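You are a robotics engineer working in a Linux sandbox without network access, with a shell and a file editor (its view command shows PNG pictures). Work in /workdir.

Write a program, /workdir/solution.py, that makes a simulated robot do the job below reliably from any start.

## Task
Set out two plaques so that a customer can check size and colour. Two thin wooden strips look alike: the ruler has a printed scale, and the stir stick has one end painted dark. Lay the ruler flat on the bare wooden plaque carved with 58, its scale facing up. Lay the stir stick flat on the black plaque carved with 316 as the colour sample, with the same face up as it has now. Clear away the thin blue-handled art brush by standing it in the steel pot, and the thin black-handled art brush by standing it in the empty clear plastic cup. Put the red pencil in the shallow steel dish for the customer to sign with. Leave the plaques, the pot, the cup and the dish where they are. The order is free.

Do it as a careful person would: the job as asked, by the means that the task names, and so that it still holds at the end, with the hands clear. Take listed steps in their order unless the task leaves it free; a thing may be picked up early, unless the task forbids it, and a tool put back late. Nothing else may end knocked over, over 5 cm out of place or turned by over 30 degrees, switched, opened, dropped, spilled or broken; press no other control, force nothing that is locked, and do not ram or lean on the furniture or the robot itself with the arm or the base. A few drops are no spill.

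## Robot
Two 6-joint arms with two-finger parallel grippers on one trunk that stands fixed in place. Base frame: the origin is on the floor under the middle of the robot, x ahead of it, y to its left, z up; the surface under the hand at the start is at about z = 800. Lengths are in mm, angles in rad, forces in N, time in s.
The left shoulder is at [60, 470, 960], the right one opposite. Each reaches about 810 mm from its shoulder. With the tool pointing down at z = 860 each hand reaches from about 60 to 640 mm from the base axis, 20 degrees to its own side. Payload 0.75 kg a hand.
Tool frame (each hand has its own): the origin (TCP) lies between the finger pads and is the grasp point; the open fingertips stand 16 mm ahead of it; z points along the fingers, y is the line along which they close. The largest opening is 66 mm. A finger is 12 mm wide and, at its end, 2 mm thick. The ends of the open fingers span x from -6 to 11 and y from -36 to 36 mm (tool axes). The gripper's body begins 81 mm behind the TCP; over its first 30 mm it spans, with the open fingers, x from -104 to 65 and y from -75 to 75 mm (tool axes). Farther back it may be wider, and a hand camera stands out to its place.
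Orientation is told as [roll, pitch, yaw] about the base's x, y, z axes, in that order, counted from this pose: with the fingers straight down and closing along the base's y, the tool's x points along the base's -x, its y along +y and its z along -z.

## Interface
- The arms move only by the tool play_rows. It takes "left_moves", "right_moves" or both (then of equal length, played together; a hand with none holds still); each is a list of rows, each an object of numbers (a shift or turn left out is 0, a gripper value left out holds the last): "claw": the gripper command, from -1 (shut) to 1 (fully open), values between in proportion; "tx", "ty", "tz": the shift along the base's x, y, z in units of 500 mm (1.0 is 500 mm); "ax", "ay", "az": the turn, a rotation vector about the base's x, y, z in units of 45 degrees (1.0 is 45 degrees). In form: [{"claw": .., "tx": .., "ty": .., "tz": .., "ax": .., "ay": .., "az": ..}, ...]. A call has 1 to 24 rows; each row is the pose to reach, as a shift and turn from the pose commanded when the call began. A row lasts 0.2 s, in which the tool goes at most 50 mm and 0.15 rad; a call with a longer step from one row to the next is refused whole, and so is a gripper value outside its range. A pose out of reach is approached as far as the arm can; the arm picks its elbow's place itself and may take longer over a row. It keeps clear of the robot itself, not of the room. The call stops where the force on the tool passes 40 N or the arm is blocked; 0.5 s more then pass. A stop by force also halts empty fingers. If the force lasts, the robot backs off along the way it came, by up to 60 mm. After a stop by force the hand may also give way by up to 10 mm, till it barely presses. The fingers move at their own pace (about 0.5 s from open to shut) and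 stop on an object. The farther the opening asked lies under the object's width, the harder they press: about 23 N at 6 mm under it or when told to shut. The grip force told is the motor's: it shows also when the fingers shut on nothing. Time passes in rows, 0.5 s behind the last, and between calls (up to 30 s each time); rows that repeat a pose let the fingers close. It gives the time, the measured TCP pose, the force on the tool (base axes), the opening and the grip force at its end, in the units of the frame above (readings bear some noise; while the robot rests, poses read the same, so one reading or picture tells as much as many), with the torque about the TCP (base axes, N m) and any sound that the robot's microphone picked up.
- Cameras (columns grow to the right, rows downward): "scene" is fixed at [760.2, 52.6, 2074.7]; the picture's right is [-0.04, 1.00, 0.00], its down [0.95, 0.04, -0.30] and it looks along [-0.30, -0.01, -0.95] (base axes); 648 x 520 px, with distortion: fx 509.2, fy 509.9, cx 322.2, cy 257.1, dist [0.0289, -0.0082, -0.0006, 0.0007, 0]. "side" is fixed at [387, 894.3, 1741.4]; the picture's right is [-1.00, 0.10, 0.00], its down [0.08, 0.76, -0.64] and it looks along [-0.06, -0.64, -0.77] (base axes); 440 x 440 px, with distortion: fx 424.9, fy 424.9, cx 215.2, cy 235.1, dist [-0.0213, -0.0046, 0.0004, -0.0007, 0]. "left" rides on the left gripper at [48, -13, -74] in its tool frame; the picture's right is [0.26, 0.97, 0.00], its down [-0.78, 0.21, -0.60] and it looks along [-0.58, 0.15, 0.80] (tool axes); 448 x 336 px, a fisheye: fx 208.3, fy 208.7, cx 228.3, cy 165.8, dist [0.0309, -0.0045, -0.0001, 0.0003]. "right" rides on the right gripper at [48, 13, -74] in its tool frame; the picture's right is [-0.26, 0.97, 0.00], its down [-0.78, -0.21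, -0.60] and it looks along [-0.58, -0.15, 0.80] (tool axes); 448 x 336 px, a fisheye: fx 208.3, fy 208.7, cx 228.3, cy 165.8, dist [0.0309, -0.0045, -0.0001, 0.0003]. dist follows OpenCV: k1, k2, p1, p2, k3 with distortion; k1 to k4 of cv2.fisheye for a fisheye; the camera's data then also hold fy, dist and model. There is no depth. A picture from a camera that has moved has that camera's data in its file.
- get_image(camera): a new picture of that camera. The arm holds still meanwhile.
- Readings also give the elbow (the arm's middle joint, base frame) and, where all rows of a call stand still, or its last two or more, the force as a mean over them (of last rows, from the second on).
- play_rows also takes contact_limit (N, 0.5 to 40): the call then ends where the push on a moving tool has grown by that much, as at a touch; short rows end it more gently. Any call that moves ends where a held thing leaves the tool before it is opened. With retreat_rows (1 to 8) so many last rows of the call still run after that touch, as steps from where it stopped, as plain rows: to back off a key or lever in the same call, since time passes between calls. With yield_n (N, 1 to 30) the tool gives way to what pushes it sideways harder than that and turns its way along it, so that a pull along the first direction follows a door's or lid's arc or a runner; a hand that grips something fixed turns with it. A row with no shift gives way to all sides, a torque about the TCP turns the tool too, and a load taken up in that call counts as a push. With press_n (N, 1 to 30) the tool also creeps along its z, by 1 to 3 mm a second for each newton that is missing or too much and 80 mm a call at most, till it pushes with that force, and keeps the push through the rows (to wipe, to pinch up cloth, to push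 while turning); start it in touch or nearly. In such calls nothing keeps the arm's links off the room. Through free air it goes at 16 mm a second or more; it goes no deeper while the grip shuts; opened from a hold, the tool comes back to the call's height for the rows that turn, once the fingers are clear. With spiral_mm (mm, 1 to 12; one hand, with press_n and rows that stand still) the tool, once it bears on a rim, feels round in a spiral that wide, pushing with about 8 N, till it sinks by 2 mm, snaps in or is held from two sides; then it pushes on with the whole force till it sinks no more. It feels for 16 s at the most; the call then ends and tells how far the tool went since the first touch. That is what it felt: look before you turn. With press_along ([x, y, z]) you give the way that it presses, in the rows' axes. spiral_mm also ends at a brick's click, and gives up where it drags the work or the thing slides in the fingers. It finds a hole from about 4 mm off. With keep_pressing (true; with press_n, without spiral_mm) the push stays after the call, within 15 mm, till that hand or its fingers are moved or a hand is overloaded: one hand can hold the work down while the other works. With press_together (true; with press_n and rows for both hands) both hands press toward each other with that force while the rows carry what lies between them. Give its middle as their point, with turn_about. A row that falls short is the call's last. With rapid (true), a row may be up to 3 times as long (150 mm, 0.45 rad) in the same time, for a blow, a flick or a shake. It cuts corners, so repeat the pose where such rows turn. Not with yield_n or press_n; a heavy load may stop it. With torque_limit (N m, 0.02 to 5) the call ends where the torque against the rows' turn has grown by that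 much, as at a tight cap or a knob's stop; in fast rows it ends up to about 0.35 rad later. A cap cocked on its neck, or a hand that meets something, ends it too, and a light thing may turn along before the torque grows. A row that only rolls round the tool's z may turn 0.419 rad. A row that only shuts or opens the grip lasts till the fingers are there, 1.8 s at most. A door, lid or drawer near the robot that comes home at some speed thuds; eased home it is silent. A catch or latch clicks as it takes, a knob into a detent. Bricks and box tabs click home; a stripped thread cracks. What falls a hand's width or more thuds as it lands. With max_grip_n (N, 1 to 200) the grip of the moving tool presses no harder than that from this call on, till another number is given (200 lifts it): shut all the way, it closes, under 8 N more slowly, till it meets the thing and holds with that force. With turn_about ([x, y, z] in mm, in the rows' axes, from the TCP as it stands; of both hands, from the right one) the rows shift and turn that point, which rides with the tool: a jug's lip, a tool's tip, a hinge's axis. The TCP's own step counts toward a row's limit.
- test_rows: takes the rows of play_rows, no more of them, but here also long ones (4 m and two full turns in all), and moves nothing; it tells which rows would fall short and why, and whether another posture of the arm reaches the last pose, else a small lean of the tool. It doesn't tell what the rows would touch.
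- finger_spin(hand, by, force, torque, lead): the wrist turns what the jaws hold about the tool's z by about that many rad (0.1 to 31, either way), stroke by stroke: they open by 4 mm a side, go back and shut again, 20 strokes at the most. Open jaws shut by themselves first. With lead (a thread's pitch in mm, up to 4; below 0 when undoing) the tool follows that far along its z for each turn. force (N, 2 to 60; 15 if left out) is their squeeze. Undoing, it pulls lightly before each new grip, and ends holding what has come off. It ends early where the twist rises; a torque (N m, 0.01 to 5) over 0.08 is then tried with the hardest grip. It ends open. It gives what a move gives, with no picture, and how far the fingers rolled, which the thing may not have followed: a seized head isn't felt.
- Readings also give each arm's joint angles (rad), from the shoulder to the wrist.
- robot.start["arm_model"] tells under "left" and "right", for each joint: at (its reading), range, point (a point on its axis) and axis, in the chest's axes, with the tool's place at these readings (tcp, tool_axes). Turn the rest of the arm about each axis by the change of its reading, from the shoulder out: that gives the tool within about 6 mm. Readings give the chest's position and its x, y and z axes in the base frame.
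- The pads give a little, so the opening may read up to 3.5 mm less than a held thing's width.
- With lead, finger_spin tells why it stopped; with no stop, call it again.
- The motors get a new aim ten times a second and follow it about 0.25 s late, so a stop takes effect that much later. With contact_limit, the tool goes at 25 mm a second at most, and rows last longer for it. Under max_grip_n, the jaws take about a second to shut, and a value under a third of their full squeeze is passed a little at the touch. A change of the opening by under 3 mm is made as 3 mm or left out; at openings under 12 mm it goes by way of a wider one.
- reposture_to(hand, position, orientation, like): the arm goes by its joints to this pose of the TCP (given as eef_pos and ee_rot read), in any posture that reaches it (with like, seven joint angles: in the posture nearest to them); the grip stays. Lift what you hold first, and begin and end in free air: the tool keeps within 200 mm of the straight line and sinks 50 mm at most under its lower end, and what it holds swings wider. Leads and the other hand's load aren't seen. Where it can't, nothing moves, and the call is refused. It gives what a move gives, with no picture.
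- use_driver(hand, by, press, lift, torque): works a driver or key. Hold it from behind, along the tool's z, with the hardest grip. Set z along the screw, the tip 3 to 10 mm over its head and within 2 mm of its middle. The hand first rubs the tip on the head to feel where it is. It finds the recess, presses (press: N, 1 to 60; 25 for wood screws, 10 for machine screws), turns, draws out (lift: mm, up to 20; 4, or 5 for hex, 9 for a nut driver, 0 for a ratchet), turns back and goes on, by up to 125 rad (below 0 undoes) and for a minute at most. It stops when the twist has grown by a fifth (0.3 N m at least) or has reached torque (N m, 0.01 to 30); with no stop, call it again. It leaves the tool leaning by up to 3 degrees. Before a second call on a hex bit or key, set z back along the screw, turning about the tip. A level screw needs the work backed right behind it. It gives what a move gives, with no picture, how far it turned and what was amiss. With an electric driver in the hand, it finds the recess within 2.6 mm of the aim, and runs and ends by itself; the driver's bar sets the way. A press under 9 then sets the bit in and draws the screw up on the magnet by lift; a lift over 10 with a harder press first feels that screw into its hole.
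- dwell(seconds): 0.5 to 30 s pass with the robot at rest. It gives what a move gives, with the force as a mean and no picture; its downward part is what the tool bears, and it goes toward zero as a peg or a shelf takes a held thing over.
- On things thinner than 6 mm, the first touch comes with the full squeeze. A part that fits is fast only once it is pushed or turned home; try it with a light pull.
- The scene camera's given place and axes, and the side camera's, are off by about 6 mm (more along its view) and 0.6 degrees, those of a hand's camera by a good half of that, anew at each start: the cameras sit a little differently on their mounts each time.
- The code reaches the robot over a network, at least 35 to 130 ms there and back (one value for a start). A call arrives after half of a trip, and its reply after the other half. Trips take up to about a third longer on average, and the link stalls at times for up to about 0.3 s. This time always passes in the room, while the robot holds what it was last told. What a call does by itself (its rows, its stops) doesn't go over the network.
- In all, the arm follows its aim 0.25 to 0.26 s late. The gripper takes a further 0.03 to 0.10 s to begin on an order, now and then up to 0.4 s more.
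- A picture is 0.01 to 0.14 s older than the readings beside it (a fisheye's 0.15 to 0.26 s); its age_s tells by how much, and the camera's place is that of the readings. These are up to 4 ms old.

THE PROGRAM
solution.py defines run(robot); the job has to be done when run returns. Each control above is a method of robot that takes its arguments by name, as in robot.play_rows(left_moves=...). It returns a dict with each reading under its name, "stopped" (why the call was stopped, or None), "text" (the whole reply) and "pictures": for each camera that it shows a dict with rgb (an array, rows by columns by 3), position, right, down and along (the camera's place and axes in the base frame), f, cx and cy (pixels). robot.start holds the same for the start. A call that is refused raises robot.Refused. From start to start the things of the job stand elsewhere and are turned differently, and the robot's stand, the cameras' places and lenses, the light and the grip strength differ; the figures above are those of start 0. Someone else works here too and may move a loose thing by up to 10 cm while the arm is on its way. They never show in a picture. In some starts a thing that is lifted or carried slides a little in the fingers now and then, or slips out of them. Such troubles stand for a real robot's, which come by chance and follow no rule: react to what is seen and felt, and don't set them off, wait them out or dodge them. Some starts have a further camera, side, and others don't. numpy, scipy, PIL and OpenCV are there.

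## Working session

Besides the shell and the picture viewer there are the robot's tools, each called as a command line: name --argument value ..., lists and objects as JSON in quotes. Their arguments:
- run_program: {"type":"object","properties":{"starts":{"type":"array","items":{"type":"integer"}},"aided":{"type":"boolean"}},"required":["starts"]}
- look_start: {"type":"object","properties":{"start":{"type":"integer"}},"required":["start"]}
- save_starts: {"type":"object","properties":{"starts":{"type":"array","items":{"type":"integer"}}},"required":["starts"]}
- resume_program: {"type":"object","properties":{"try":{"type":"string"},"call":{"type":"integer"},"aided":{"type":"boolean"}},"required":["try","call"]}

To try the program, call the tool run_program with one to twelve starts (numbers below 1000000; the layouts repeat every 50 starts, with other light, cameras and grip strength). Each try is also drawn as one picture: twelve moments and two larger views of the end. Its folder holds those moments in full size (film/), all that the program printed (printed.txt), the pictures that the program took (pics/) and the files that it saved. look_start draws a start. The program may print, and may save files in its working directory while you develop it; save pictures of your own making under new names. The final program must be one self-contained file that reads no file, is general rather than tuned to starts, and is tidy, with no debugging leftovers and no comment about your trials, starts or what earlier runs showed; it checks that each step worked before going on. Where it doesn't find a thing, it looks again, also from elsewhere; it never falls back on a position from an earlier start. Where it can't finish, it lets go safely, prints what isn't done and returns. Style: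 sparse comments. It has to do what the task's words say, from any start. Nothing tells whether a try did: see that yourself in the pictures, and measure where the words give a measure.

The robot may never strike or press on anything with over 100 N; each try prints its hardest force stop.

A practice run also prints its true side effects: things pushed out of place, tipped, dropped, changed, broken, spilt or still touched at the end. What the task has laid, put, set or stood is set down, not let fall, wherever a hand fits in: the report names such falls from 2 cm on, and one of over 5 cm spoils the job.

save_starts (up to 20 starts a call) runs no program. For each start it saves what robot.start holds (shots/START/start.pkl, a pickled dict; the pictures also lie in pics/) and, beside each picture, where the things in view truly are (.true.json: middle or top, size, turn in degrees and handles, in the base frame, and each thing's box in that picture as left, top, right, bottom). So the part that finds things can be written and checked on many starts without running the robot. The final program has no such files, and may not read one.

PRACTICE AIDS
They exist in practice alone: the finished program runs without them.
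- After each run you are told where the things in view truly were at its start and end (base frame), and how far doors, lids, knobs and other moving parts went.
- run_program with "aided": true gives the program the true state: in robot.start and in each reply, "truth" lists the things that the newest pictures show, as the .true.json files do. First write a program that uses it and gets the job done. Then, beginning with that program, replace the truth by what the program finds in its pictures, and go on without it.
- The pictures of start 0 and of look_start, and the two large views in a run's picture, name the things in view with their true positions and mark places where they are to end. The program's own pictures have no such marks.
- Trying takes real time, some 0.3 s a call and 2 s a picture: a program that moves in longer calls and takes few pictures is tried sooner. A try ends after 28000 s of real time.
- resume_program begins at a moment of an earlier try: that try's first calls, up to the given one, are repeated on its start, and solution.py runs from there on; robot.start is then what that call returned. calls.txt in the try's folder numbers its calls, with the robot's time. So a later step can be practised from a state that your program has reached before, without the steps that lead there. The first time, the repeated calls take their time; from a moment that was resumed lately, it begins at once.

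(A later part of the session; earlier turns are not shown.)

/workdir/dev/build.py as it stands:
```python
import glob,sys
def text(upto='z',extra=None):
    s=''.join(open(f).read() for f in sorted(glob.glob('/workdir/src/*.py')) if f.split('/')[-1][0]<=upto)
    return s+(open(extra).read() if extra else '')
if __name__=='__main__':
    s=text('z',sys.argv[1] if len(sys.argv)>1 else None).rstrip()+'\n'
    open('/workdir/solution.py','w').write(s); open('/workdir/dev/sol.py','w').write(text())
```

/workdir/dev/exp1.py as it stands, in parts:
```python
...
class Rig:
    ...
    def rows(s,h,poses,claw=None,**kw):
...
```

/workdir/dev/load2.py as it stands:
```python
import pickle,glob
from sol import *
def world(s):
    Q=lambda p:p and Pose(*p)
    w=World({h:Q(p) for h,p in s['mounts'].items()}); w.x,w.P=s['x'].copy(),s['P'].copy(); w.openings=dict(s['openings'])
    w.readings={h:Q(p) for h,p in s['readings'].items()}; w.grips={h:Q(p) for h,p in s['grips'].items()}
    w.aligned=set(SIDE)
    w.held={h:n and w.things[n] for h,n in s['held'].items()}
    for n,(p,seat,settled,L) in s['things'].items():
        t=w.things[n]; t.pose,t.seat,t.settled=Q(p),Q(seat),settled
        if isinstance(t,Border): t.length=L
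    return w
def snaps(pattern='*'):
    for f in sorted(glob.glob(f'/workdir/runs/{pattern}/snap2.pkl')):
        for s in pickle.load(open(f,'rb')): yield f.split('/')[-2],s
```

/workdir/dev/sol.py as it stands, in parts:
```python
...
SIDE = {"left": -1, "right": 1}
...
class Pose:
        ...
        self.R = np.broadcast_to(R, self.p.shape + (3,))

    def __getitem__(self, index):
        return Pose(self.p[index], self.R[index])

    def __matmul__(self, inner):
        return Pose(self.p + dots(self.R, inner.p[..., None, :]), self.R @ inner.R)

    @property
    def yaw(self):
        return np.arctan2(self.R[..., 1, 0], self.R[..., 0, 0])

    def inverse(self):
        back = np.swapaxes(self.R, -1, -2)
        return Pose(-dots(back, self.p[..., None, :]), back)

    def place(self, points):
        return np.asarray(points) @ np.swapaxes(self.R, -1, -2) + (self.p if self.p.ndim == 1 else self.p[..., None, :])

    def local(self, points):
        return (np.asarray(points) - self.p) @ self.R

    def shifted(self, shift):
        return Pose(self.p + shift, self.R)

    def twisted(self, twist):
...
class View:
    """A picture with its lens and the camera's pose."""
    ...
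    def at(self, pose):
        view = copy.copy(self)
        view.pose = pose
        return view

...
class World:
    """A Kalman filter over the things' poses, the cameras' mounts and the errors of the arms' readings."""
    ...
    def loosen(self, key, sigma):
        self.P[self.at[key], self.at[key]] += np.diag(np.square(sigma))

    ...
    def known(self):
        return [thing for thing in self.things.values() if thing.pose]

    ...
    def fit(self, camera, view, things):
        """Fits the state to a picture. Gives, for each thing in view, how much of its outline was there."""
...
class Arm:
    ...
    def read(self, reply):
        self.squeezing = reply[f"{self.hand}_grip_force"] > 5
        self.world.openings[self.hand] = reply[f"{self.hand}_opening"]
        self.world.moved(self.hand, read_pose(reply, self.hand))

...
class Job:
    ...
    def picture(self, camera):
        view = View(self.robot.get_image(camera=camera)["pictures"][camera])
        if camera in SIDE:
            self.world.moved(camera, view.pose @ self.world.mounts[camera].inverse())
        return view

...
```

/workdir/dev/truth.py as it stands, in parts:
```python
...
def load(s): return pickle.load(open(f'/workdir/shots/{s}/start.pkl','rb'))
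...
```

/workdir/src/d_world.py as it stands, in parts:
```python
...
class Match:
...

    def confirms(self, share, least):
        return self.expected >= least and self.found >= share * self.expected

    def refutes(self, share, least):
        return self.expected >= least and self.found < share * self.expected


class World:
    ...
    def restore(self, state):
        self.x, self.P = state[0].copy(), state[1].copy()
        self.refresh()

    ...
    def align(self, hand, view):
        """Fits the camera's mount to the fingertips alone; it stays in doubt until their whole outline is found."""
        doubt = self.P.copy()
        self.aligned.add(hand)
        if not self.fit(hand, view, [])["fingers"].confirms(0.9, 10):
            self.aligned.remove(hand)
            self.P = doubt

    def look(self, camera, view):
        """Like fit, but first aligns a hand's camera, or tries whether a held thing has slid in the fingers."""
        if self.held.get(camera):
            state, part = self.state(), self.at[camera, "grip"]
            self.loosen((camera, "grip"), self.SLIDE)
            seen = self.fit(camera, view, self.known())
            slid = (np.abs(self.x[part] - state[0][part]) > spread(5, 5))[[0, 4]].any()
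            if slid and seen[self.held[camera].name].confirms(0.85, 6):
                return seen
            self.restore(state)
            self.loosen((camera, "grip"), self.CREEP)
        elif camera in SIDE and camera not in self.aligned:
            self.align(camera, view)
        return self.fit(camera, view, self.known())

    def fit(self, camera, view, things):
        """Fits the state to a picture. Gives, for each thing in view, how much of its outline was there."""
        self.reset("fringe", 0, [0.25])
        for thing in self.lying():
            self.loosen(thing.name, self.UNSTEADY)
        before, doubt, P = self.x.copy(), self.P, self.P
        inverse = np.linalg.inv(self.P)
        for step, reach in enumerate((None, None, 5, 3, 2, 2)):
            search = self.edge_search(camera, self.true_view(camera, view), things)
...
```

```bash
cd /workdir/dev; export OMP_NUM_THREADS=1; cat > held2.py <<'EOF'
import sys
from load2 import *
np.set_printoptions(linewidth=200,precision=1,suppress=True)
part=int(sys.argv[1]); rows=[]
for k,(run,s) in enumerate(snaps('0[12]*')):
    h=s['cam']
    if not s['held'].get(h) or k%2!=part or run[:3]<'014' or run=='021_start101': continue
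    o=[]
    for sig in (World.CREEP,World.SLIDE):
        w=world(s); t=w.held[h]; g0=w.x[w.at[h,'grip']].copy(); w.loosen((h,'grip'),sig)
        r=w.fit(h,View(s['pic']),w.known()); m,e=r[t.name],r[t.name,'ends']; g=w.x[w.at[h,'grip']]-g0
        o.append((m.found,m.expected,e.found,e.expected,g[0],np.degrees(g[4])))
    rows.append((run,s['call'],t.name,*o))
pickle.dump(rows,open(f'/tmp/h{part}.pkl','wb'))
EOF
time (python held2.py 0 & python held2.py 1; wait); python - <<'EOF'
import pickle
R=sum((pickle.load(open(f'/tmp/h{i}.pkl','rb')) for i in (0,1)),[]); print(len(R))
for run,c,n,a,b in sorted(R):
    sa,sb=a[0]/max(a[1],1),b[0]/max(b[1],1); ok=sb>=.85 and b[1]>=6
    old=ok and (abs(b[4])>5 or abs(b[5])>5); new=ok and sb>sa+.08
    if old or (new and (abs(b[4]-a[4])>1.5 or abs(b[5]-a[5])>1.5)) or (sa<.7 and not new): print(run,c,n,'old'*int(old),'new'*int(new),'| %.0f/%.0f e%.0f/%.0f x%.1f p%.1f'%a,'| %.0f/%.0f e%.0f/%.0f x%.1f p%.1f'%b)
EOF
```

```text
608
015_start52 20 ruler old  | 53/55 e0/0 x-1.7 p-0.0 | 56/57 e0/0 x-6.1 p0.4
015_start52 119 blue brush   | 6/14 e0/3 x-0.5 p0.7 | 13/17 e3/3 x-7.1 p1.1
015_start52 123 blue brush   | 11/17 e3/3 x0.0 p0.2 | 12/17 e3/3 x0.0 p0.1
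015_start59 117 black brush   | 0/16 e0/3 x0.0 p-0.0 | 2/16 e0/3 x-2.4 p10.7
015_start60 87 blue brush   | 2/9 e1/4 x1.6 p0.1 | 4/12 e2/3 x-6.2 p7.2
015_start60 107 blue brush old new | 9/10 e3/3 x-0.2 p0.6 | 10/10 e3/3 x-0.9 p6.2
015_start60 110 blue brush  new | 8/10 e3/3 x0.1 p-0.6 | 10/10 e3/3 x0.6 p-4.3
016_start52 21 ruler old  | 58/58 e0/0 x-1.8 p-0.0 | 57/57 e0/0 x-6.2 p0.4
016_start59 66 pencil old new | 13/15 e3/3 x0.6 p0.4 | 15/15 e3/3 x-0.1 p5.9
016_start59 91 blue brush old  | 10/10 e3/3 x-1.4 p0.2 | 11/11 e3/3 x-1.2 p5.2
016_start59 94 blue brush  new | 7/11 e0/3 x0.0 p0.1 | 11/11 e3/3 x2.6 p3.3
016_start63 98 blue brush old  | 16/16 e0/0 x-0.0 p0.4 | 16/16 e0/0 x-1.3 p5.1
016_start63 146 black brush  new | 9/11 e1/3 x0.0 p0.1 | 13/13 e3/3 x5.0 p-0.2
016_start64 18 ruler  new | 48/54 e4/4 x-1.1 p0.2 | 53/55 e4/4 x-3.6 p0.4
016_start65 41 stir stick old  | 39/39 e3/3 x0.9 p-0.1 | 39/39 e3/3 x5.2 p-0.8
016_start67 19 ruler old new | 53/58 e0/0 x-1.1 p-0.1 | 59/59 e0/0 x-5.9 p-0.2
017_start69 180 blue brush old new | 8/13 e0/0 x-0.0 p0.1 | 13/13 e0/0 x-1.1 p9.4
017_start70 110 stir stick  new | 29/41 e0/3 x0.1 p-0.4 | 42/42 e1/1 x-4.2 p-2.3
017_start70 238 blue brush  new | 9/10 e2/3 x-1.9 p0.4 | 11/11 e3/3 x-1.4 p3.9
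017_start70 241 blue brush  new | 7/10 e0/3 x-0.1 p0.2 | 12/12 e3/3 x3.8 p4.2
017_start70 262 blue brush old new | 11/12 e2/3 x-2.3 p0.6 | 11/11 e3/3 x-1.4 p6.1
017_start70 293 black brush  new | 9/11 e1/3 x0.2 p-0.1 | 10/11 e2/3 x0.3 p-1.8
017_start70 326 black brush  new | 8/12 e1/3 x1.6 p0.0 | 9/10 e2/3 x-4.2 p3.5
019_start68 296 black brush  new | 10/11 e2/3 x0.0 p0.1 | 13/13 e3/3 x4.0 p-0.1
019_start69 171 pencil  new | 11/15 e3/3 x-0.0 p0.4 | 15/15 e3/3 x-0.2 p2.7
019_start75 119 stir stick old  | 38/38 e2/2 x-1.0 p0.2 | 39/39 e2/2 x-5.7 p0.8
019_start75 142 pencil   | 4/7 e0/3 x-0.1 p0.0 | 4/7 e0/3 x-1.1 p2.1
019_start75 144 pencil   | 4/7 e0/3 x-0.2 p0.1 | 4/7 e0/3 x-2.3 p3.0
019_start75 250 blue brush  new | 9/10 e2/3 x-0.1 p0.0 | 11/11 e4/4 x-1.1 p-3.4
019_start75 300 black brush old new | 9/11 e2/3 x-3.7 p0.1 | 11/11 e3/3 x-3.9 p7.6
019_start75 325 ruler old new | 52/59 e0/0 x-0.5 p-0.5 | 61/63 e0/0 x-22.5 p-1.1
020_start73 20 ruler old  | 54/55 e0/0 x-1.4 p-0.1 | 56/56 e0/0 x-7.0 p0.5
020_start74 31 ruler old  | 55/55 e0/0 x0.7 p0.0 | 52/55 e0/0 x5.7 p-1.0
020_start76 103 blue brush old new | 12/16 e0/0 x-0.0 p0.0 | 15/16 e0/0 x1.3 p8.1
020_start76 126 blue brush old  | 12/12 e3/3 x0.9 p0.1 | 12/14 e1/3 x6.0 p3.6
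020_start77 19 ruler old  | 59/62 e0/0 x-2.1 p-0.1 | 63/65 e0/0 x-9.1 p-0.1
020_start78 122 black brush  new | 10/11 e2/3 x-1.3 p0.2 | 11/11 e3/3 x-1.3 p3.6
020_start80 66 pencil old new | 7/11 e3/3 x1.1 p0.1 | 11/11 e3/3 x1.4 p5.5
020_start80 116 blue brush old  | 11/11 e3/3 x-0.0 p-0.1 | 13/13 e3/3 x5.1 p0.5
020_start81 64 pencil  new | 9/15 e3/3 x0.0 p-0.2 | 15/15 e3/3 x0.8 p-3.6
020_start81 68 pencil  new | 9/15 e3/3 x-0.0 p-0.1 | 15/15 e3/3 x1.0 p-4.4
020_start83 96 blue brush  new | 8/11 e0/3 x0.2 p-0.0 | 12/13 e5/6 x-4.4 p-1.9
020_start84 18 ruler old  | 52/53 e0/0 x-1.7 p0.0 | 51/52 e0/0 x-6.1 p0.5
020_start84 42 stir stick  new | 36/42 e4/4 x-0.3 p-0.4 | 43/43 e4/4 x1.6 p-1.4
020_start84 145 black brush  new | 10/11 e2/3 x0.0 p0.2 | 12/12 e3/3 x-0.1 p3.1
021_start102 19 ruler old  | 58/58 e0/0 x-1.5 p-0.0 | 57/58 e0/0 x-7.0 p0.6
021_start102 68 pencil  new | 9/11 e3/3 x-0.0 p0.1 | 11/11 e3/3 x0.0 p4.1
021_start104 116 blue brush old  | 12/12 e3/3 x0.0 p-0.1 | 13/14 e2/3 x5.4 p1.0
021_start105 20 ruler old  | 54/55 e0/0 x-1.4 p-0.0 | 54/57 e0/0 x-7.5 p0.6
021_start107 21 ruler old  | 51/55 e0/0 x-1.9 p0.0 | 51/57 e0/0 x-6.4 p0.3
021_start108 76 pencil  new | 12/15 e3/3 x0.1 p-0.2 | 14/15 e3/3 x0.8 p-3.0
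021_start108 81 pencil  new | 12/15 e3/3 x0.1 p-0.2 | 14/15 e3/3 x0.5 p-1.9
021_start110 40 stir stick old new | 13/38 e0/3 x-0.0 p-0.1 | 44/44 e4/4 x0.1 p-11.2
021_start86 141 blue brush  new | 10/11 e3/3 x0.3 p0.2 | 11/11 e3/3 x0.4 p3.8
021_start88 143 black brush  new | 10/11 e2/3 x0.2 p0.1 | 14/14 e3/3 x5.0 p-1.1
021_start88 146 black brush  new | 10/11 e2/3 x0.0 p0.1 | 14/14 e3/3 x4.9 p-1.5
real	1m13.033s
user	2m19.049s
sys	0m2.400s
```

```bash
cd /workdir/dev; export OMP_NUM_THREADS=1; cat > ed.py <<'EOF'
def edit(p,*pairs):
    p='/workdir/src/'+p; s=open(p).read()
    for a,b in zip(pairs[::2],pairs[1::2]):
        if isinstance(a,tuple): a=s[s.index(a[0]):s.index(a[1])]
        assert s.count(a)==1,a; s=s.replace(a,b)
    open(p,'w').write(s)
EOF
python - <<'EOF'
from ed import edit
edit('d_world.py',('    def look(self','    def fit(self'),'''    def look(self, camera, view):
        """Learns from a picture. A held thing counts as having slid only if that fits the picture clearly better."""
        thing = self.held.get(camera)
        if not thing:
            if camera in SIDE and camera not in self.aligned:
                self.align(camera, view)
            return self.fit(camera, view, self.known())
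        before, outcomes = self.state(), []
        for sigma in (self.CREEP, self.SLIDE):
            self.restore(before)
            self.loosen((camera, "grip"), sigma)
            outcomes.append((self.fit(camera, view, self.known()), self.state()))
        steady, slid = (seen[thing.name] for seen, _ in outcomes)
        seen, state = outcomes[int(slid.confirms(max(0.85, steady.share + 0.08), 6))]
        self.restore(state)
        return seen

''','''    def confirms(self, share, least):
        return self.expected >= least and self.found >= share * self.expected

    def refutes(self, share, least):
        return self.expected >= least and self.found < share * self.expected
''','''    @property
    def share(self):
        return self.found / max(self.expected, 1e-9)

    def confirms(self, share, least):
        return self.expected >= least and self.share >= share

    def refutes(self, share, least):
        return self.expected >= least and self.share < share
''')
EOF
python build.py trace.py
```

```text
(no output)
```

run_program --starts '[101,111,113,114,116,117,119,120,122,123,125,126]' --aided true

```text
start 101: the program ran to its end; ended at 206 s after 133 calls; force stops 0; side effects: none; picture: runs/022_start101/film.png
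truly, at the start (base frame, mm): ruler middle [392.0, -379.0, 801.0], turned -91.0 degrees; bare plaque middle [625.0, -351.0, 809.0], turned 80.0 degrees; stir stick middle [436.0, 154.0, 802.0], turned -92.0 degrees; black plaque middle [560.0, 161.0, 809.0], turned -90.0 degrees; art brush middle [274.0, 302.0, 805.0], turned 100.0 degrees; brush pot middle [437.0, -78.0, 852.0], turned 82.0 degrees; art brush middle [285.0, -327.0, 805.0], turned -113.0 degrees; mixing cup middle [309.0, -94.0, 843.0], turned 126.0 degrees; pencil middle [306.0, 145.0, 804.0], turned 0.0 degrees; steel parts dish middle [430.0, 591.0, 820.0], turned 45.0 degrees
truly, at the end (base frame, mm): ruler middle [616.0, -354.0, 821.0], turned -100.0 degrees; bare plaque middle [625.0, -351.0, 809.0], turned 80.0 degrees; stir stick middle [555.0, 157.0, 821.0], turned -90.0 degrees; black plaque middle [560.0, 161.0, 809.0], turned -90.0 degrees; art brush middle [445.0, -103.0, 899.0], turned -74.0 degrees; brush pot middle [437.0, -78.0, 852.0], turned 82.0 degrees; art brush middle [332.0, -128.0, 890.0], turned -57.0 degrees; mixing cup middle [309.0, -94.0, 843.0], turned 126.0 degrees; pencil middle [422.0, 555.0, 833.0], turned 75.0 degrees; steel parts dish middle [430.0, 591.0, 820.0], turned 45.0 degrees

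start 111: the program ran to its end; ended at 202 s after 136 calls; force stops 0; side effects: none; picture: runs/022_start111/film.png
truly, at the start (base frame, mm): ruler middle [470.0, -370.0, 801.0], turned -90.0 degrees; bare plaque middle [660.0, -429.0, 809.0], turned -98.0 degrees; stir stick middle [470.0, 140.0, 802.0], turned -90.0 degrees; black plaque middle [606.0, 70.0, 809.0], turned -91.0 degrees; art brush middle [375.0, 283.0, 805.0], turned -97.0 degrees; brush pot middle [463.0, -75.0, 852.0], turned -21.0 degrees; art brush middle [345.0, -440.0, 805.0], turned -52.0 degrees; mixing cup middle [364.0, -232.0, 843.0], turned 97.0 degrees; pencil middle [393.0, 68.0, 804.0], turned 89.0 degrees; steel parts dish middle [408.0, 506.0, 820.0], turned -102.0 degrees; right table drawer middle [511.0, -255.0, 701.0], slid to 0.0 (shut 0.0, open 320.0)
truly, at the end (base frame, mm): ruler middle [650.0, -431.0, 821.0], turned -98.0 degrees; bare plaque middle [660.0, -429.0, 809.0], turned -98.0 degrees; stir stick middle [596.0, 91.0, 821.0], turned -90.0 degrees; black plaque middle [606.0, 70.0, 809.0], turned -90.0 degrees; art brush middle [471.0, -100.0, 899.0], turned -73.0 degrees; brush pot middle [463.0, -75.0, 852.0], turned -21.0 degrees; art brush middle [364.0, -273.0, 890.0], turned -87.0 degrees; mixing cup middle [364.0, -232.0, 843.0], turned 97.0 degrees; pencil middle [385.0, 530.0, 833.0], turned 135.0 degrees; steel parts dish middle [408.0, 506.0, 820.0], turned -102.0 degrees
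truly, parts that move: right table drawer slides from 0 (shut) to 320 (open) mm: 0 at the start, 0 to 0 on the way, 0 at the end; middle table drawer slides from 0 (shut) to 320 (open) mm: 0 at the start, 0 to 0 on the way, 0 at the end

start 113: the program ran to its end; ended at 221 s after 148 calls; force stops 0; side effects: none; picture: runs/022_start113/film.png
truly, at the start (base frame, mm): ruler middle [420.0, -420.0, 801.0], turned -90.0 degrees; bare plaque middle [624.0, -457.0, 809.0], turned -96.0 degrees; stir stick middle [420.0, 90.0, 802.0], turned -90.0 degrees; black plaque middle [560.0, 60.0, 809.0], turned -90.0 degrees; art brush middle [356.0, 114.0, 805.0], turned 100.0 degrees; brush pot middle [471.0, -209.0, 852.0], turned -117.0 degrees; art brush middle [304.0, -413.0, 805.0], turned -67.0 degrees; mixing cup middle [315.0, -234.0, 843.0], turned 99.0 degrees; pencil middle [273.0, -71.0, 804.0], turned 83.0 degrees; steel parts dish middle [480.0, 412.0, 820.0], turned 175.0 degrees
truly, at the end (base frame, mm): ruler middle [623.0, -459.0, 821.0], turned -96.0 degrees; bare plaque middle [624.0, -457.0, 809.0], turned -96.0 degrees; stir stick middle [553.0, 86.0, 821.0], turned -90.0 degrees; black plaque middle [560.0, 60.0, 809.0], turned -90.0 degrees; art brush middle [484.0, -232.0, 899.0], turned -59.0 degrees; brush pot middle [471.0, -209.0, 852.0], turned -117.0 degrees; art brush middle [317.0, -275.0, 891.0], turned -89.0 degrees; mixing cup middle [315.0, -234.0, 843.0], turned 99.0 degrees; pencil middle [453.0, 437.0, 833.0], turned 135.0 degrees; steel parts dish middle [480.0, 412.0, 820.0], turned 175.0 degrees

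start 114: the program ran to its end; ended at 204 s after 128 calls; force stops 0; side effects: none; picture: runs/022_start114/film.png
truly, at the start (base frame, mm): ruler middle [420.0, -320.0, 801.0], turned -90.0 degrees; bare plaque middle [554.0, -323.0, 809.0], turned 100.0 degrees; stir stick middle [379.0, 218.0, 802.0], turned 93.0 degrees; black plaque middle [554.0, 132.0, 809.0], turned -91.0 degrees; art brush middle [340.0, 280.0, 805.0], turned -90.0 degrees; brush pot middle [378.0, -18.0, 852.0], turned 176.0 degrees; art brush middle [339.0, -382.0, 805.0], turned 112.0 degrees; mixing cup middle [307.0, -158.0, 843.0], turned -59.0 degrees; pencil middle [302.0, 170.0, 804.0], turned -78.0 degrees; steel parts dish middle [468.0, 468.0, 820.0], turned 172.0 degrees
truly, at the end (base frame, mm): ruler middle [553.0, -324.0, 822.0], turned -80.0 degrees; bare plaque middle [554.0, -323.0, 809.0], turned 100.0 degrees; stir stick middle [543.0, 134.0, 821.0], turned -91.0 degrees; black plaque middle [554.0, 132.0, 809.0], turned -91.0 degrees; art brush middle [370.0, -43.0, 899.0], turned -107.0 degrees; brush pot middle [378.0, -18.0, 852.0], turned 176.0 degrees; art brush middle [295.0, -119.0, 891.0], turned 106.0 degrees; mixing cup middle [307.0, -159.0, 843.0], turned -59.0 degrees; pencil middle [438.0, 488.0, 833.0], turned -32.0 degrees; steel parts dish middle [468.0, 468.0, 820.0], turned 172.0 degrees

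start 116: the program ran to its end; ended at 286 s after 167 calls; force stops 0; side effects: none; picture: runs/022_start116/film.png
truly, at the start (base frame, mm): ruler middle [377.0, -378.0, 801.0], turned -90.0 degrees; bare plaque middle [514.0, -384.0, 809.0], turned 94.0 degrees; stir stick middle [392.0, 126.0, 802.0], turned 95.0 degrees; black plaque middle [510.0, 110.0, 809.0], turned -90.0 degrees; art brush middle [222.0, 259.0, 805.0], turned 89.0 degrees; brush pot middle [400.0, -110.0, 852.0], turned -90.0 degrees; art brush middle [302.0, -449.0, 805.0], turned 106.0 degrees; mixing cup middle [264.0, -130.0, 843.0], turned 129.0 degrees; pencil middle [265.0, 38.0, 804.0], turned -139.0 degrees; steel parts dish middle [310.0, 477.0, 820.0], turned -83.0 degrees
truly, at the end (base frame, mm): ruler middle [513.0, -383.0, 821.0], turned -86.0 degrees; bare plaque middle [514.0, -384.0, 809.0], turned 94.0 degrees; stir stick middle [511.0, 118.0, 821.0], turned 90.0 degrees; black plaque middle [510.0, 110.0, 809.0], turned -90.0 degrees; art brush middle [400.0, -137.0, 899.0], turned -90.0 degrees; brush pot middle [400.0, -110.0, 852.0], turned -90.0 degrees; art brush middle [284.0, -165.0, 891.0], turned -60.0 degrees; mixing cup middle [264.0, -130.0, 843.0], turned 129.0 degrees; pencil middle [280.0, 493.0, 832.0], turned -30.0 degrees; steel parts dish middle [310.0, 477.0, 820.0], turned -83.0 degrees
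Trying again: the ruler slipped out of the fingers.

start 117: the program ran to its end; ended at 192 s after 122 calls; force stops 0; side effects: none; picture: runs/022_start117/film.png
truly, at the start (base frame, mm): ruler middle [445.0, -355.0, 801.0], turned -92.0 degrees; bare plaque middle [645.0, -325.0, 809.0], turned -96.0 degrees; stir stick middle [438.0, 200.0, 802.0], turned -93.0 degrees; black plaque middle [560.0, 161.0, 809.0], turned -90.0 degrees; art brush middle [326.0, 322.0, 805.0], turned 94.0 degrees; brush pot middle [434.0, -49.0, 852.0], turned 82.0 degrees; art brush middle [376.0, -480.0, 805.0], turned 89.0 degrees; mixing cup middle [277.0, -150.0, 843.0], turned -6.0 degrees; pencil middle [350.0, 90.0, 804.0], turned 62.0 degrees; steel parts dish middle [476.0, 554.0, 820.0], turned 175.0 degrees
truly, at the end (base frame, mm): ruler middle [643.0, -327.0, 821.0], turned -97.0 degrees; bare plaque middle [645.0, -325.0, 809.0], turned -96.0 degrees; stir stick middle [552.0, 160.0, 821.0], turned -90.0 degrees; black plaque middle [560.0, 161.0, 809.0], turned -90.0 degrees; art brush middle [459.0, -59.0, 899.0], turned -18.0 degrees; brush pot middle [434.0, -49.0, 852.0], turned 82.0 degrees; art brush middle [236.0, -148.0, 890.0], turned 179.0 degrees; mixing cup middle [278.0, -150.0, 843.0], turned -6.0 degrees; pencil middle [456.0, 587.0, 834.0], turned 120.0 degrees; steel parts dish middle [476.0, 554.0, 820.0], turned 175.0 degrees

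start 119: the program ran to its end; ended at 295 s after 180 calls; force stops 0; side effects: none; picture: runs/022_start119/film.png
truly, at the start (base frame, mm): ruler middle [462.0, -414.0, 801.0], turned -100.0 degrees; bare plaque middle [610.0, -350.0, 809.0], turned -90.0 degrees; stir stick middle [484.0, 102.0, 802.0], turned -94.0 degrees; black plaque middle [610.0, 111.0, 809.0], turned -90.0 degrees; art brush middle [353.0, 304.0, 805.0], turned -98.0 degrees; brush pot middle [500.0, -110.0, 852.0], turned -90.0 degrees; art brush middle [324.0, -446.0, 805.0], turned 80.0 degrees; mixing cup middle [347.0, -161.0, 843.0], turned 92.0 degrees; pencil middle [388.0, -26.0, 804.0], turned 52.0 degrees; steel parts dish middle [501.0, 477.0, 820.0], turned 63.0 degrees; right table drawer middle [511.0, -255.0, 701.0], slid to 0.0 (shut 0.0, open 320.0)
truly, at the end (base frame, mm): ruler middle [610.0, -352.0, 821.0], turned -90.0 degrees; bare plaque middle [610.0, -350.0, 809.0], turned -90.0 degrees; stir stick middle [605.0, 128.0, 821.0], turned -90.0 degrees; black plaque middle [610.0, 111.0, 809.0], turned -90.0 degrees; art brush middle [525.0, -119.0, 899.0], turned -16.0 degrees; brush pot middle [500.0, -110.0, 852.0], turned -90.0 degrees; art brush middle [306.0, -161.0, 891.0], turned 180.0 degrees; mixing cup middle [347.0, -161.0, 843.0], turned 92.0 degrees; pencil middle [490.0, 515.0, 834.0], turned 105.0 degrees; steel parts dish middle [501.0, 477.0, 820.0], turned 63.0 degrees
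truly, parts that move: right table drawer slides from 0 (shut) to 320 (open) mm: 0 at the start, 0 to 0 on the way, 0 at the end; middle table drawer slides from 0 (shut) to 320 (open) mm: 0 at the start, 0 to 0 on the way, 0 at the end
Trying again: the ruler slipped out of the fingers.

start 120: the program ran to its end; ended at 269 s after 170 calls; force stops 3, the hardest at 40 N; side effects: none; picture: runs/022_start120/film.png
truly, at the start (base frame, mm): ruler middle [420.0, -370.0, 801.0], turned -90.0 degrees; bare plaque middle [562.0, -450.0, 809.0], turned -88.0 degrees; stir stick middle [452.0, 141.0, 802.0], turned -90.0 degrees; black plaque middle [560.0, 111.0, 809.0], turned -90.0 degrees; art brush middle [314.0, 241.0, 805.0], turned 94.0 degrees; brush pot middle [473.0, -166.0, 852.0], turned 83.0 degrees; art brush middle [300.0, -395.0, 805.0], turned 86.0 degrees; mixing cup middle [296.0, -185.0, 843.0], turned -108.0 degrees; pencil middle [386.0, -68.0, 804.0], turned -180.0 degrees; steel parts dish middle [482.0, 460.0, 820.0], turned -175.0 degrees
truly, at the end (base frame, mm): ruler middle [561.0, -445.0, 821.0], turned -88.0 degrees; bare plaque middle [562.0, -450.0, 809.0], turned -88.0 degrees; stir stick middle [564.0, 115.0, 821.0], turned -90.0 degrees; black plaque middle [560.0, 111.0, 809.0], turned -90.0 degrees; art brush middle [497.0, -177.0, 899.0], turned -29.0 degrees; brush pot middle [473.0, -166.0, 852.0], turned 83.0 degrees; art brush middle [258.0, -197.0, 890.0], turned -162.0 degrees; mixing cup middle [297.0, -185.0, 843.0], turned -107.0 degrees; pencil middle [465.0, 428.0, 833.0], turned -121.0 degrees; steel parts dish middle [482.0, 460.0, 820.0], turned -175.0 degrees
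Trying again: the left arm did not finish a move (stopped in row 2 (left hand): the force on the tool passed its limit at 40 N (the readings are from after the stop); the commanded pose is now the measured one).
Trying again: the left arm did not finish a move (stopped in row 3 (left hand): the force on the tool passed its limit at 40 N (the readings are from after the stop); the commanded pose is now the measured one).

start 122: the program ran to its end; ended at 235 s after 159 calls; force stops 0; side effects: none; picture: runs/022_start122/film.png
truly, at the start (base frame, mm): ruler middle [413.0, -424.0, 801.0], turned 89.0 degrees; bare plaque middle [538.0, -381.0, 809.0], turned 97.0 degrees; stir stick middle [450.0, 123.0, 802.0], turned 89.0 degrees; black plaque middle [560.0, 110.0, 809.0], turned -90.0 degrees; art brush middle [262.0, 146.0, 805.0], turned 83.0 degrees; brush pot middle [424.0, -97.0, 852.0], turned 0.0 degrees; art brush middle [299.0, -504.0, 805.0], turned 132.0 degrees; mixing cup middle [309.0, -242.0, 843.0], turned 115.0 degrees; pencil middle [293.0, -79.0, 804.0], turned -139.0 degrees; steel parts dish middle [408.0, 463.0, 820.0], turned -177.0 degrees
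truly, at the end (base frame, mm): ruler middle [539.0, -389.0, 821.0], turned 97.0 degrees; bare plaque middle [538.0, -381.0, 809.0], turned 97.0 degrees; stir stick middle [553.0, 126.0, 821.0], turned 90.0 degrees; black plaque middle [560.0, 110.0, 809.0], turned -90.0 degrees; art brush middle [448.0, -108.0, 899.0], turned -30.0 degrees; brush pot middle [424.0, -97.0, 852.0], turned 0.0 degrees; art brush middle [269.0, -245.0, 891.0], turned 180.0 degrees; mixing cup middle [310.0, -242.0, 843.0], turned 115.0 degrees; pencil middle [377.0, 481.0, 833.0], turned 150.0 degrees; steel parts dish middle [408.0, 463.0, 820.0], turned -177.0 degrees

start 123: the program ran to its end; ended at 200 s after 124 calls; force stops 0; side effects: none; picture: runs/022_start123/film.png
truly, at the start (base frame, mm): ruler middle [420.0, -370.0, 801.0], turned -90.0 degrees; bare plaque middle [590.0, -377.0, 809.0], turned 93.0 degrees; stir stick middle [420.0, 140.0, 802.0], turned -90.0 degrees; black plaque middle [560.0, 110.0, 809.0], turned -90.0 degrees; art brush middle [273.0, 265.0, 805.0], turned -71.0 degrees; brush pot middle [410.0, -112.0, 852.0], turned 117.0 degrees; art brush middle [317.0, -422.0, 805.0], turned -52.0 degrees; mixing cup middle [275.0, -147.0, 843.0], turned 178.0 degrees; pencil middle [311.0, 19.0, 804.0], turned -1.0 degrees; steel parts dish middle [459.0, 461.0, 820.0], turned 1.0 degrees
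truly, at the end (base frame, mm): ruler middle [591.0, -378.0, 821.0], turned -87.0 degrees; bare plaque middle [590.0, -377.0, 809.0], turned 93.0 degrees; stir stick middle [552.0, 130.0, 821.0], turned -90.0 degrees; black plaque middle [560.0, 110.0, 809.0], turned -90.0 degrees; art brush middle [410.0, -139.0, 899.0], turned -89.0 degrees; brush pot middle [410.0, -112.0, 852.0], turned 117.0 degrees; art brush middle [297.0, -182.0, 890.0], turned -58.0 degrees; mixing cup middle [275.0, -147.0, 843.0], turned 178.0 degrees; pencil middle [442.0, 431.0, 832.0], turned 60.0 degrees; steel parts dish middle [459.0, 461.0, 820.0], turned 1.0 degrees

start 125: the program ran to its end; ended at 274 s after 177 calls; force stops 0; side effects: none; picture: runs/022_start125/film.png
truly, at the start (base frame, mm): ruler middle [493.0, -442.0, 801.0], turned 84.0 degrees; bare plaque middle [610.0, -350.0, 809.0], turned -90.0 degrees; stir stick middle [470.0, 140.0, 802.0], turned -90.0 degrees; black plaque middle [610.0, 111.0, 809.0], turned -90.0 degrees; art brush middle [392.0, 130.0, 805.0], turned -71.0 degrees; brush pot middle [500.0, -110.0, 852.0], turned -90.0 degrees; art brush middle [316.0, -421.0, 805.0], turned 87.0 degrees; mixing cup middle [363.0, -206.0, 843.0], turned 144.0 degrees; pencil middle [351.0, -104.0, 804.0], turned 177.0 degrees; steel parts dish middle [535.0, 416.0, 820.0], turned -73.0 degrees; right table drawer middle [511.0, -255.0, 701.0], slid to 0.0 (shut 0.0, open 320.0)
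truly, at the end (base frame, mm): ruler middle [610.0, -354.0, 821.0], turned 90.0 degrees; bare plaque middle [610.0, -350.0, 809.0], turned -90.0 degrees; stir stick middle [602.0, 128.0, 821.0], turned -90.0 degrees; black plaque middle [610.0, 111.0, 809.0], turned -90.0 degrees; art brush middle [526.0, -116.0, 899.0], turned -13.0 degrees; brush pot middle [500.0, -110.0, 852.0], turned -90.0 degrees; art brush middle [323.0, -199.0, 890.0], turned 170.0 degrees; mixing cup middle [364.0, -206.0, 843.0], turned 144.0 degrees; pencil middle [509.0, 445.0, 833.0], turned -46.0 degrees; steel parts dish middle [535.0, 416.0, 820.0], turned -73.0 degrees
truly, parts that move: right table drawer slides from 0 (shut) to 320 (open) mm: 0 at the start, 0 to 0 on the way, 0 at the end; middle table drawer slides from 0 (shut) to 320 (open) mm: 0 at the start, 0 to 0 on the way, 0 at the end

start 126: the program ran to its end; ended at 256 s after 169 calls; force stops 0; side effects: none; picture: runs/022_start126/film.png
truly, at the start (base frame, mm): ruler middle [500.0, -371.0, 801.0], turned -91.0 degrees; bare plaque middle [675.0, -394.0, 809.0], turned 100.0 degrees; stir stick middle [485.0, 129.0, 802.0], turned -103.0 degrees; black plaque middle [610.0, 110.0, 809.0], turned -90.0 degrees; art brush middle [363.0, 228.0, 805.0], turned 67.0 degrees; brush pot middle [483.0, -101.0, 852.0], turned -7.0 degrees; art brush middle [327.0, -409.0, 805.0], turned 109.0 degrees; mixing cup middle [387.0, -212.0, 843.0], turned 8.0 degrees; pencil middle [303.0, -133.0, 804.0], turned -85.0 degrees; steel parts dish middle [527.0, 445.0, 820.0], turned -33.0 degrees
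truly, at the end (base frame, mm): ruler middle [663.0, -394.0, 821.0], turned -81.0 degrees; bare plaque middle [675.0, -394.0, 809.0], turned 100.0 degrees; stir stick middle [603.0, 132.0, 821.0], turned -90.0 degrees; black plaque middle [610.0, 110.0, 809.0], turned -90.0 degrees; art brush middle [492.0, -126.0, 899.0], turned -74.0 degrees; brush pot middle [483.0, -101.0, 852.0], turned -7.0 degrees; art brush middle [366.0, -177.0, 891.0], turned 120.0 degrees; mixing cup middle [387.0, -213.0, 843.0], turned 8.0 degrees; pencil middle [495.0, 465.0, 833.0], turned -30.0 degrees; steel parts dish middle [527.0, 445.0, 820.0], turned -33.0 degrees
truly, parts that move: right table drawer slides from 0 (shut) to 320 (open) mm: 0 at the start, 0 to 0 on the way, 0 at the end; middle table drawer slides from 0 (shut) to 320 (open) mm: 0 at the start, 0 to 0 on the way, 0 at the end
Trying again: the ruler is not where it was.
Trying again: the stir stick slipped out of the fingers.
```

```bash
cd /workdir/runs; grep -E "PICK|DELIVER|SETBACK" 022_start120/log.txt | cut -c1-120; grep -B3 -A3 "SETBACK the left" 022_start120/log.txt | grep -v TEXT | cut -c1-150; python - <<'EOF'
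import pickle
st,calls,_=pickle.load(open('022_start120/calls.pkl','rb'))
for i,(n,k,r) in enumerate(calls):
    if n=='play_rows' and r['stopped']:
        h='left' if 'left_moves' in k else 'right'
        for j in (i-1,i): 
            r=calls[j][2]; print(j+1,calls[j][0],r.get(h+'_eef_pos'),r.get(h+'_joint angles'),r.get(h+'_force'))
        print([{a:round(b*500,1) for a,b in row.items() if a[0]=='t'} for row in k[h+'_moves']][:5], [x for x in k if x[:4] not in('left','righ')])
EOF
```

```text
[3] PICK ruler>bare plaque right cost 0 spot 0 pitch 0 flip 1 goal [ 0.   0.  21.5]
[17] DELIVER ruler>bare plaque right cost 0 spot 2 pitch -0 flip 1 goal [ 0.   0.  21.5]
[28] PICK stir stick>black plaque left cost 4 spot -15 pitch 0 flip 1 goal [ 0.   0.  26.5]
[41] DELIVER stir stick>black plaque left cost 2 spot -15 pitch 0 flip 1 goal [ 0.   0.  26.5]
[51] PICK pencil>dish left cost 12 spot 12 pitch -20 flip 1 goal [-21.5 -37.3  36.6]
[55] SETBACK the left arm did not finish a move (stopped in row 2 (left hand): the force on the tool passed its limit at
[57] SETBACK the left arm did not finish a move (stopped in row 4 (left hand): the force on the tool passed its limit at
[59] PICK pencil>dish left cost 12 spot 12 pitch -20 flip 1 goal [-21.5 -37.3  36.6]
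[65] SETBACK the left arm did not finish a move (stopped in row 3 (left hand): the force on the tool passed its limit at
[69] PICK pencil>dish left cost 14 spot 25 pitch -20 flip 1 goal [-21.5 -37.3  36.6]
[82] DELIVER pencil>dish left cost 0 spot 25 pitch -20 flip 1 goal [-21.5 -37.3  36.6]
[97] PICK blue brush>table left cost 12 spot -12 pitch 0 flip 0 goal [0. 0. 2.]
[112] DELIVER blue brush>table left cost 1 spot -11 pitch 0 flip 0 goal [0. 0. 2.]
[121] PICK blue brush>pot right cost 1 spot 15 pitch -10 flip 1 goal [ 25.9 -15.  108.6]
[131] DELIVER blue brush>pot right cost 1 spot 14 pitch -10 flip 1 goal [ 25.9 -15.  108.6]
[144] PICK black brush>cup right cost 1 spot 15 pitch -10 flip 1 goal [-44.6 -11.9 101. ]
[155] DELIVER black brush>cup right cost 1 spot 14 pitch -11 flip 1 goal [-44.6 -11.9 101. ]
[53] look left barepla:8/8 blackpl:25/25 bluebru:15/18 e:0/3 fingers:29/40 pencil:39/40 e:3/3  dl [ 3.5  2.7 -1.9][0.1 0.2 0.1]
[54]  move l  [370. -60. 853.] err [3.2 0.1 2. ] [-0.2  0.2  0.2] F [-13.4, 31.3, -0.5] o 25.8 t 87.8
[55] SETBACK the left arm did not finish a move (stopped in row 2 (left hand): the force on the tool passed its limit at 40 N (the readings are from a
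[56]  jaws 25.8 -> 25.8 0.0 [366.6 -60.7 831.7] 
[57] SETBACK the left arm did not finish a move (stopped in row 4 (left hand): the force on the tool passed its limit at 40 N (the readings are from a
[58]  move l  [ 105.  225. 1100.] err [  0.    3.7 -25.2] [ 1.1 -1.1 -0.4] F [3.2, -12.5, 7.9] o 65.8 t 96.8
[59] look scene barepla:35/41 blackbr:32/32 e:9/9 blackpl:36/36 bluebru:27/29 e:7/9 cup:27/31 dish:25/26 nearedg:47/47 pencil:20/20 e:6/6 pot:15/16 si
[59] SURVEY ruler* [-3.  1.] stir st* [-5. 10.] bare pl [-0. 16.] black p [-1. 14.] blue br [-1.  9.] black b [ 0. 12.] pencil [-2. 10.] pot [-2. 10.]
--
[63]  move l  [370. -58. 829.] err [-1.8  1.1  0.8] [ 0.4  0.1 -0.2] F [1.0, -0.4, 4.6] o 25.8 t 104.1
[64]  move l  [370. -58. 829.] err [-0.5 -1.7 -0.2] [-0.  -0.1 -0.1] F [-14.1, 33.9, 0.1] o 25.8 t 105.1
[65] SETBACK the left arm did not finish a move (stopped in row 3 (left hand): the force on the tool passed its limit at 40 N (the readings are from a
[66]  jaws 25.8 -> 25.8 0.0 [368.1 -58.  826.9] 
[67]  move l  [363. -46. 887.] err [ -1.3   3.4 -19.2] [ 1.1  0.3 -0.1] F [15.1, -33.3, -2.5] o 25.8 t 110.2
[68]  move l  [ 105.  225. 1100.] err [ 1.4 -1.   0.2] [ 0.4 -0.5 -0.1] F [4.1, -13.7, 6.4] o 65.8 t 113.5
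54 play_rows [373.6, -70.8, 857.7] [1.15, 1.112, 0.0, 0.44, -0.337, 1.456, 1.117] [-13.4, 31.3, -0.5]
55 play_rows [367.2, -71.5, 833.9] [1.164, 1.103, 0.0, 0.541, -0.353, 1.377, 1.145] [-13.1, 31.1, -1.6]
[{'tx': -5.0, 'ty': -4.6, 'tz': -1.5}, {'tx': -5.0, 'ty': -4.6, 'tz': -1.5}] []
56 play_rows [367.3, -71.6, 834.2] [1.164, 1.103, 0.0, 0.539, -0.353, 1.377, 1.145] [-12.6, 27.8, -0.9]
57 play_rows [363.8, -63.8, 833.2] [1.164, 1.077, 0.0, 0.593, -0.353, 1.381, 1.145] [-8.6, 18.3, 2.2]
[{'tx': -0.9, 'ty': 2.2, 'tz': 6.4}, {'tx': -1.8, 'ty': 4.4, 'tz': 12.8}, {'tx': -2.8, 'ty': 6.8, 'tz': 19.2}, {'tx': -3.6, 'ty': 8.7, 'tz': 25.7}, {'tx': -4.4, 'ty': 10.6, 'tz': 32.2}] []
64 play_rows [369.5, -72.2, 831.2] [1.159, 1.11, 0.0, 0.538, -0.349, 1.367, 1.152] [-14.1, 33.9, 0.1]
65 play_rows [368.4, -70.1, 829.1] [1.159, 1.101, 0.0, 0.56, -0.347, 1.36, 1.152] [1.4, -1.2, 1.3]
[{'tx': 0.8, 'ty': -0.4, 'tz': 12.3}, {'tx': 1.5, 'ty': -0.5, 'tz': 24.6}, {'tx': 1.5, 'ty': -0.5, 'tz': 24.6}] []
```

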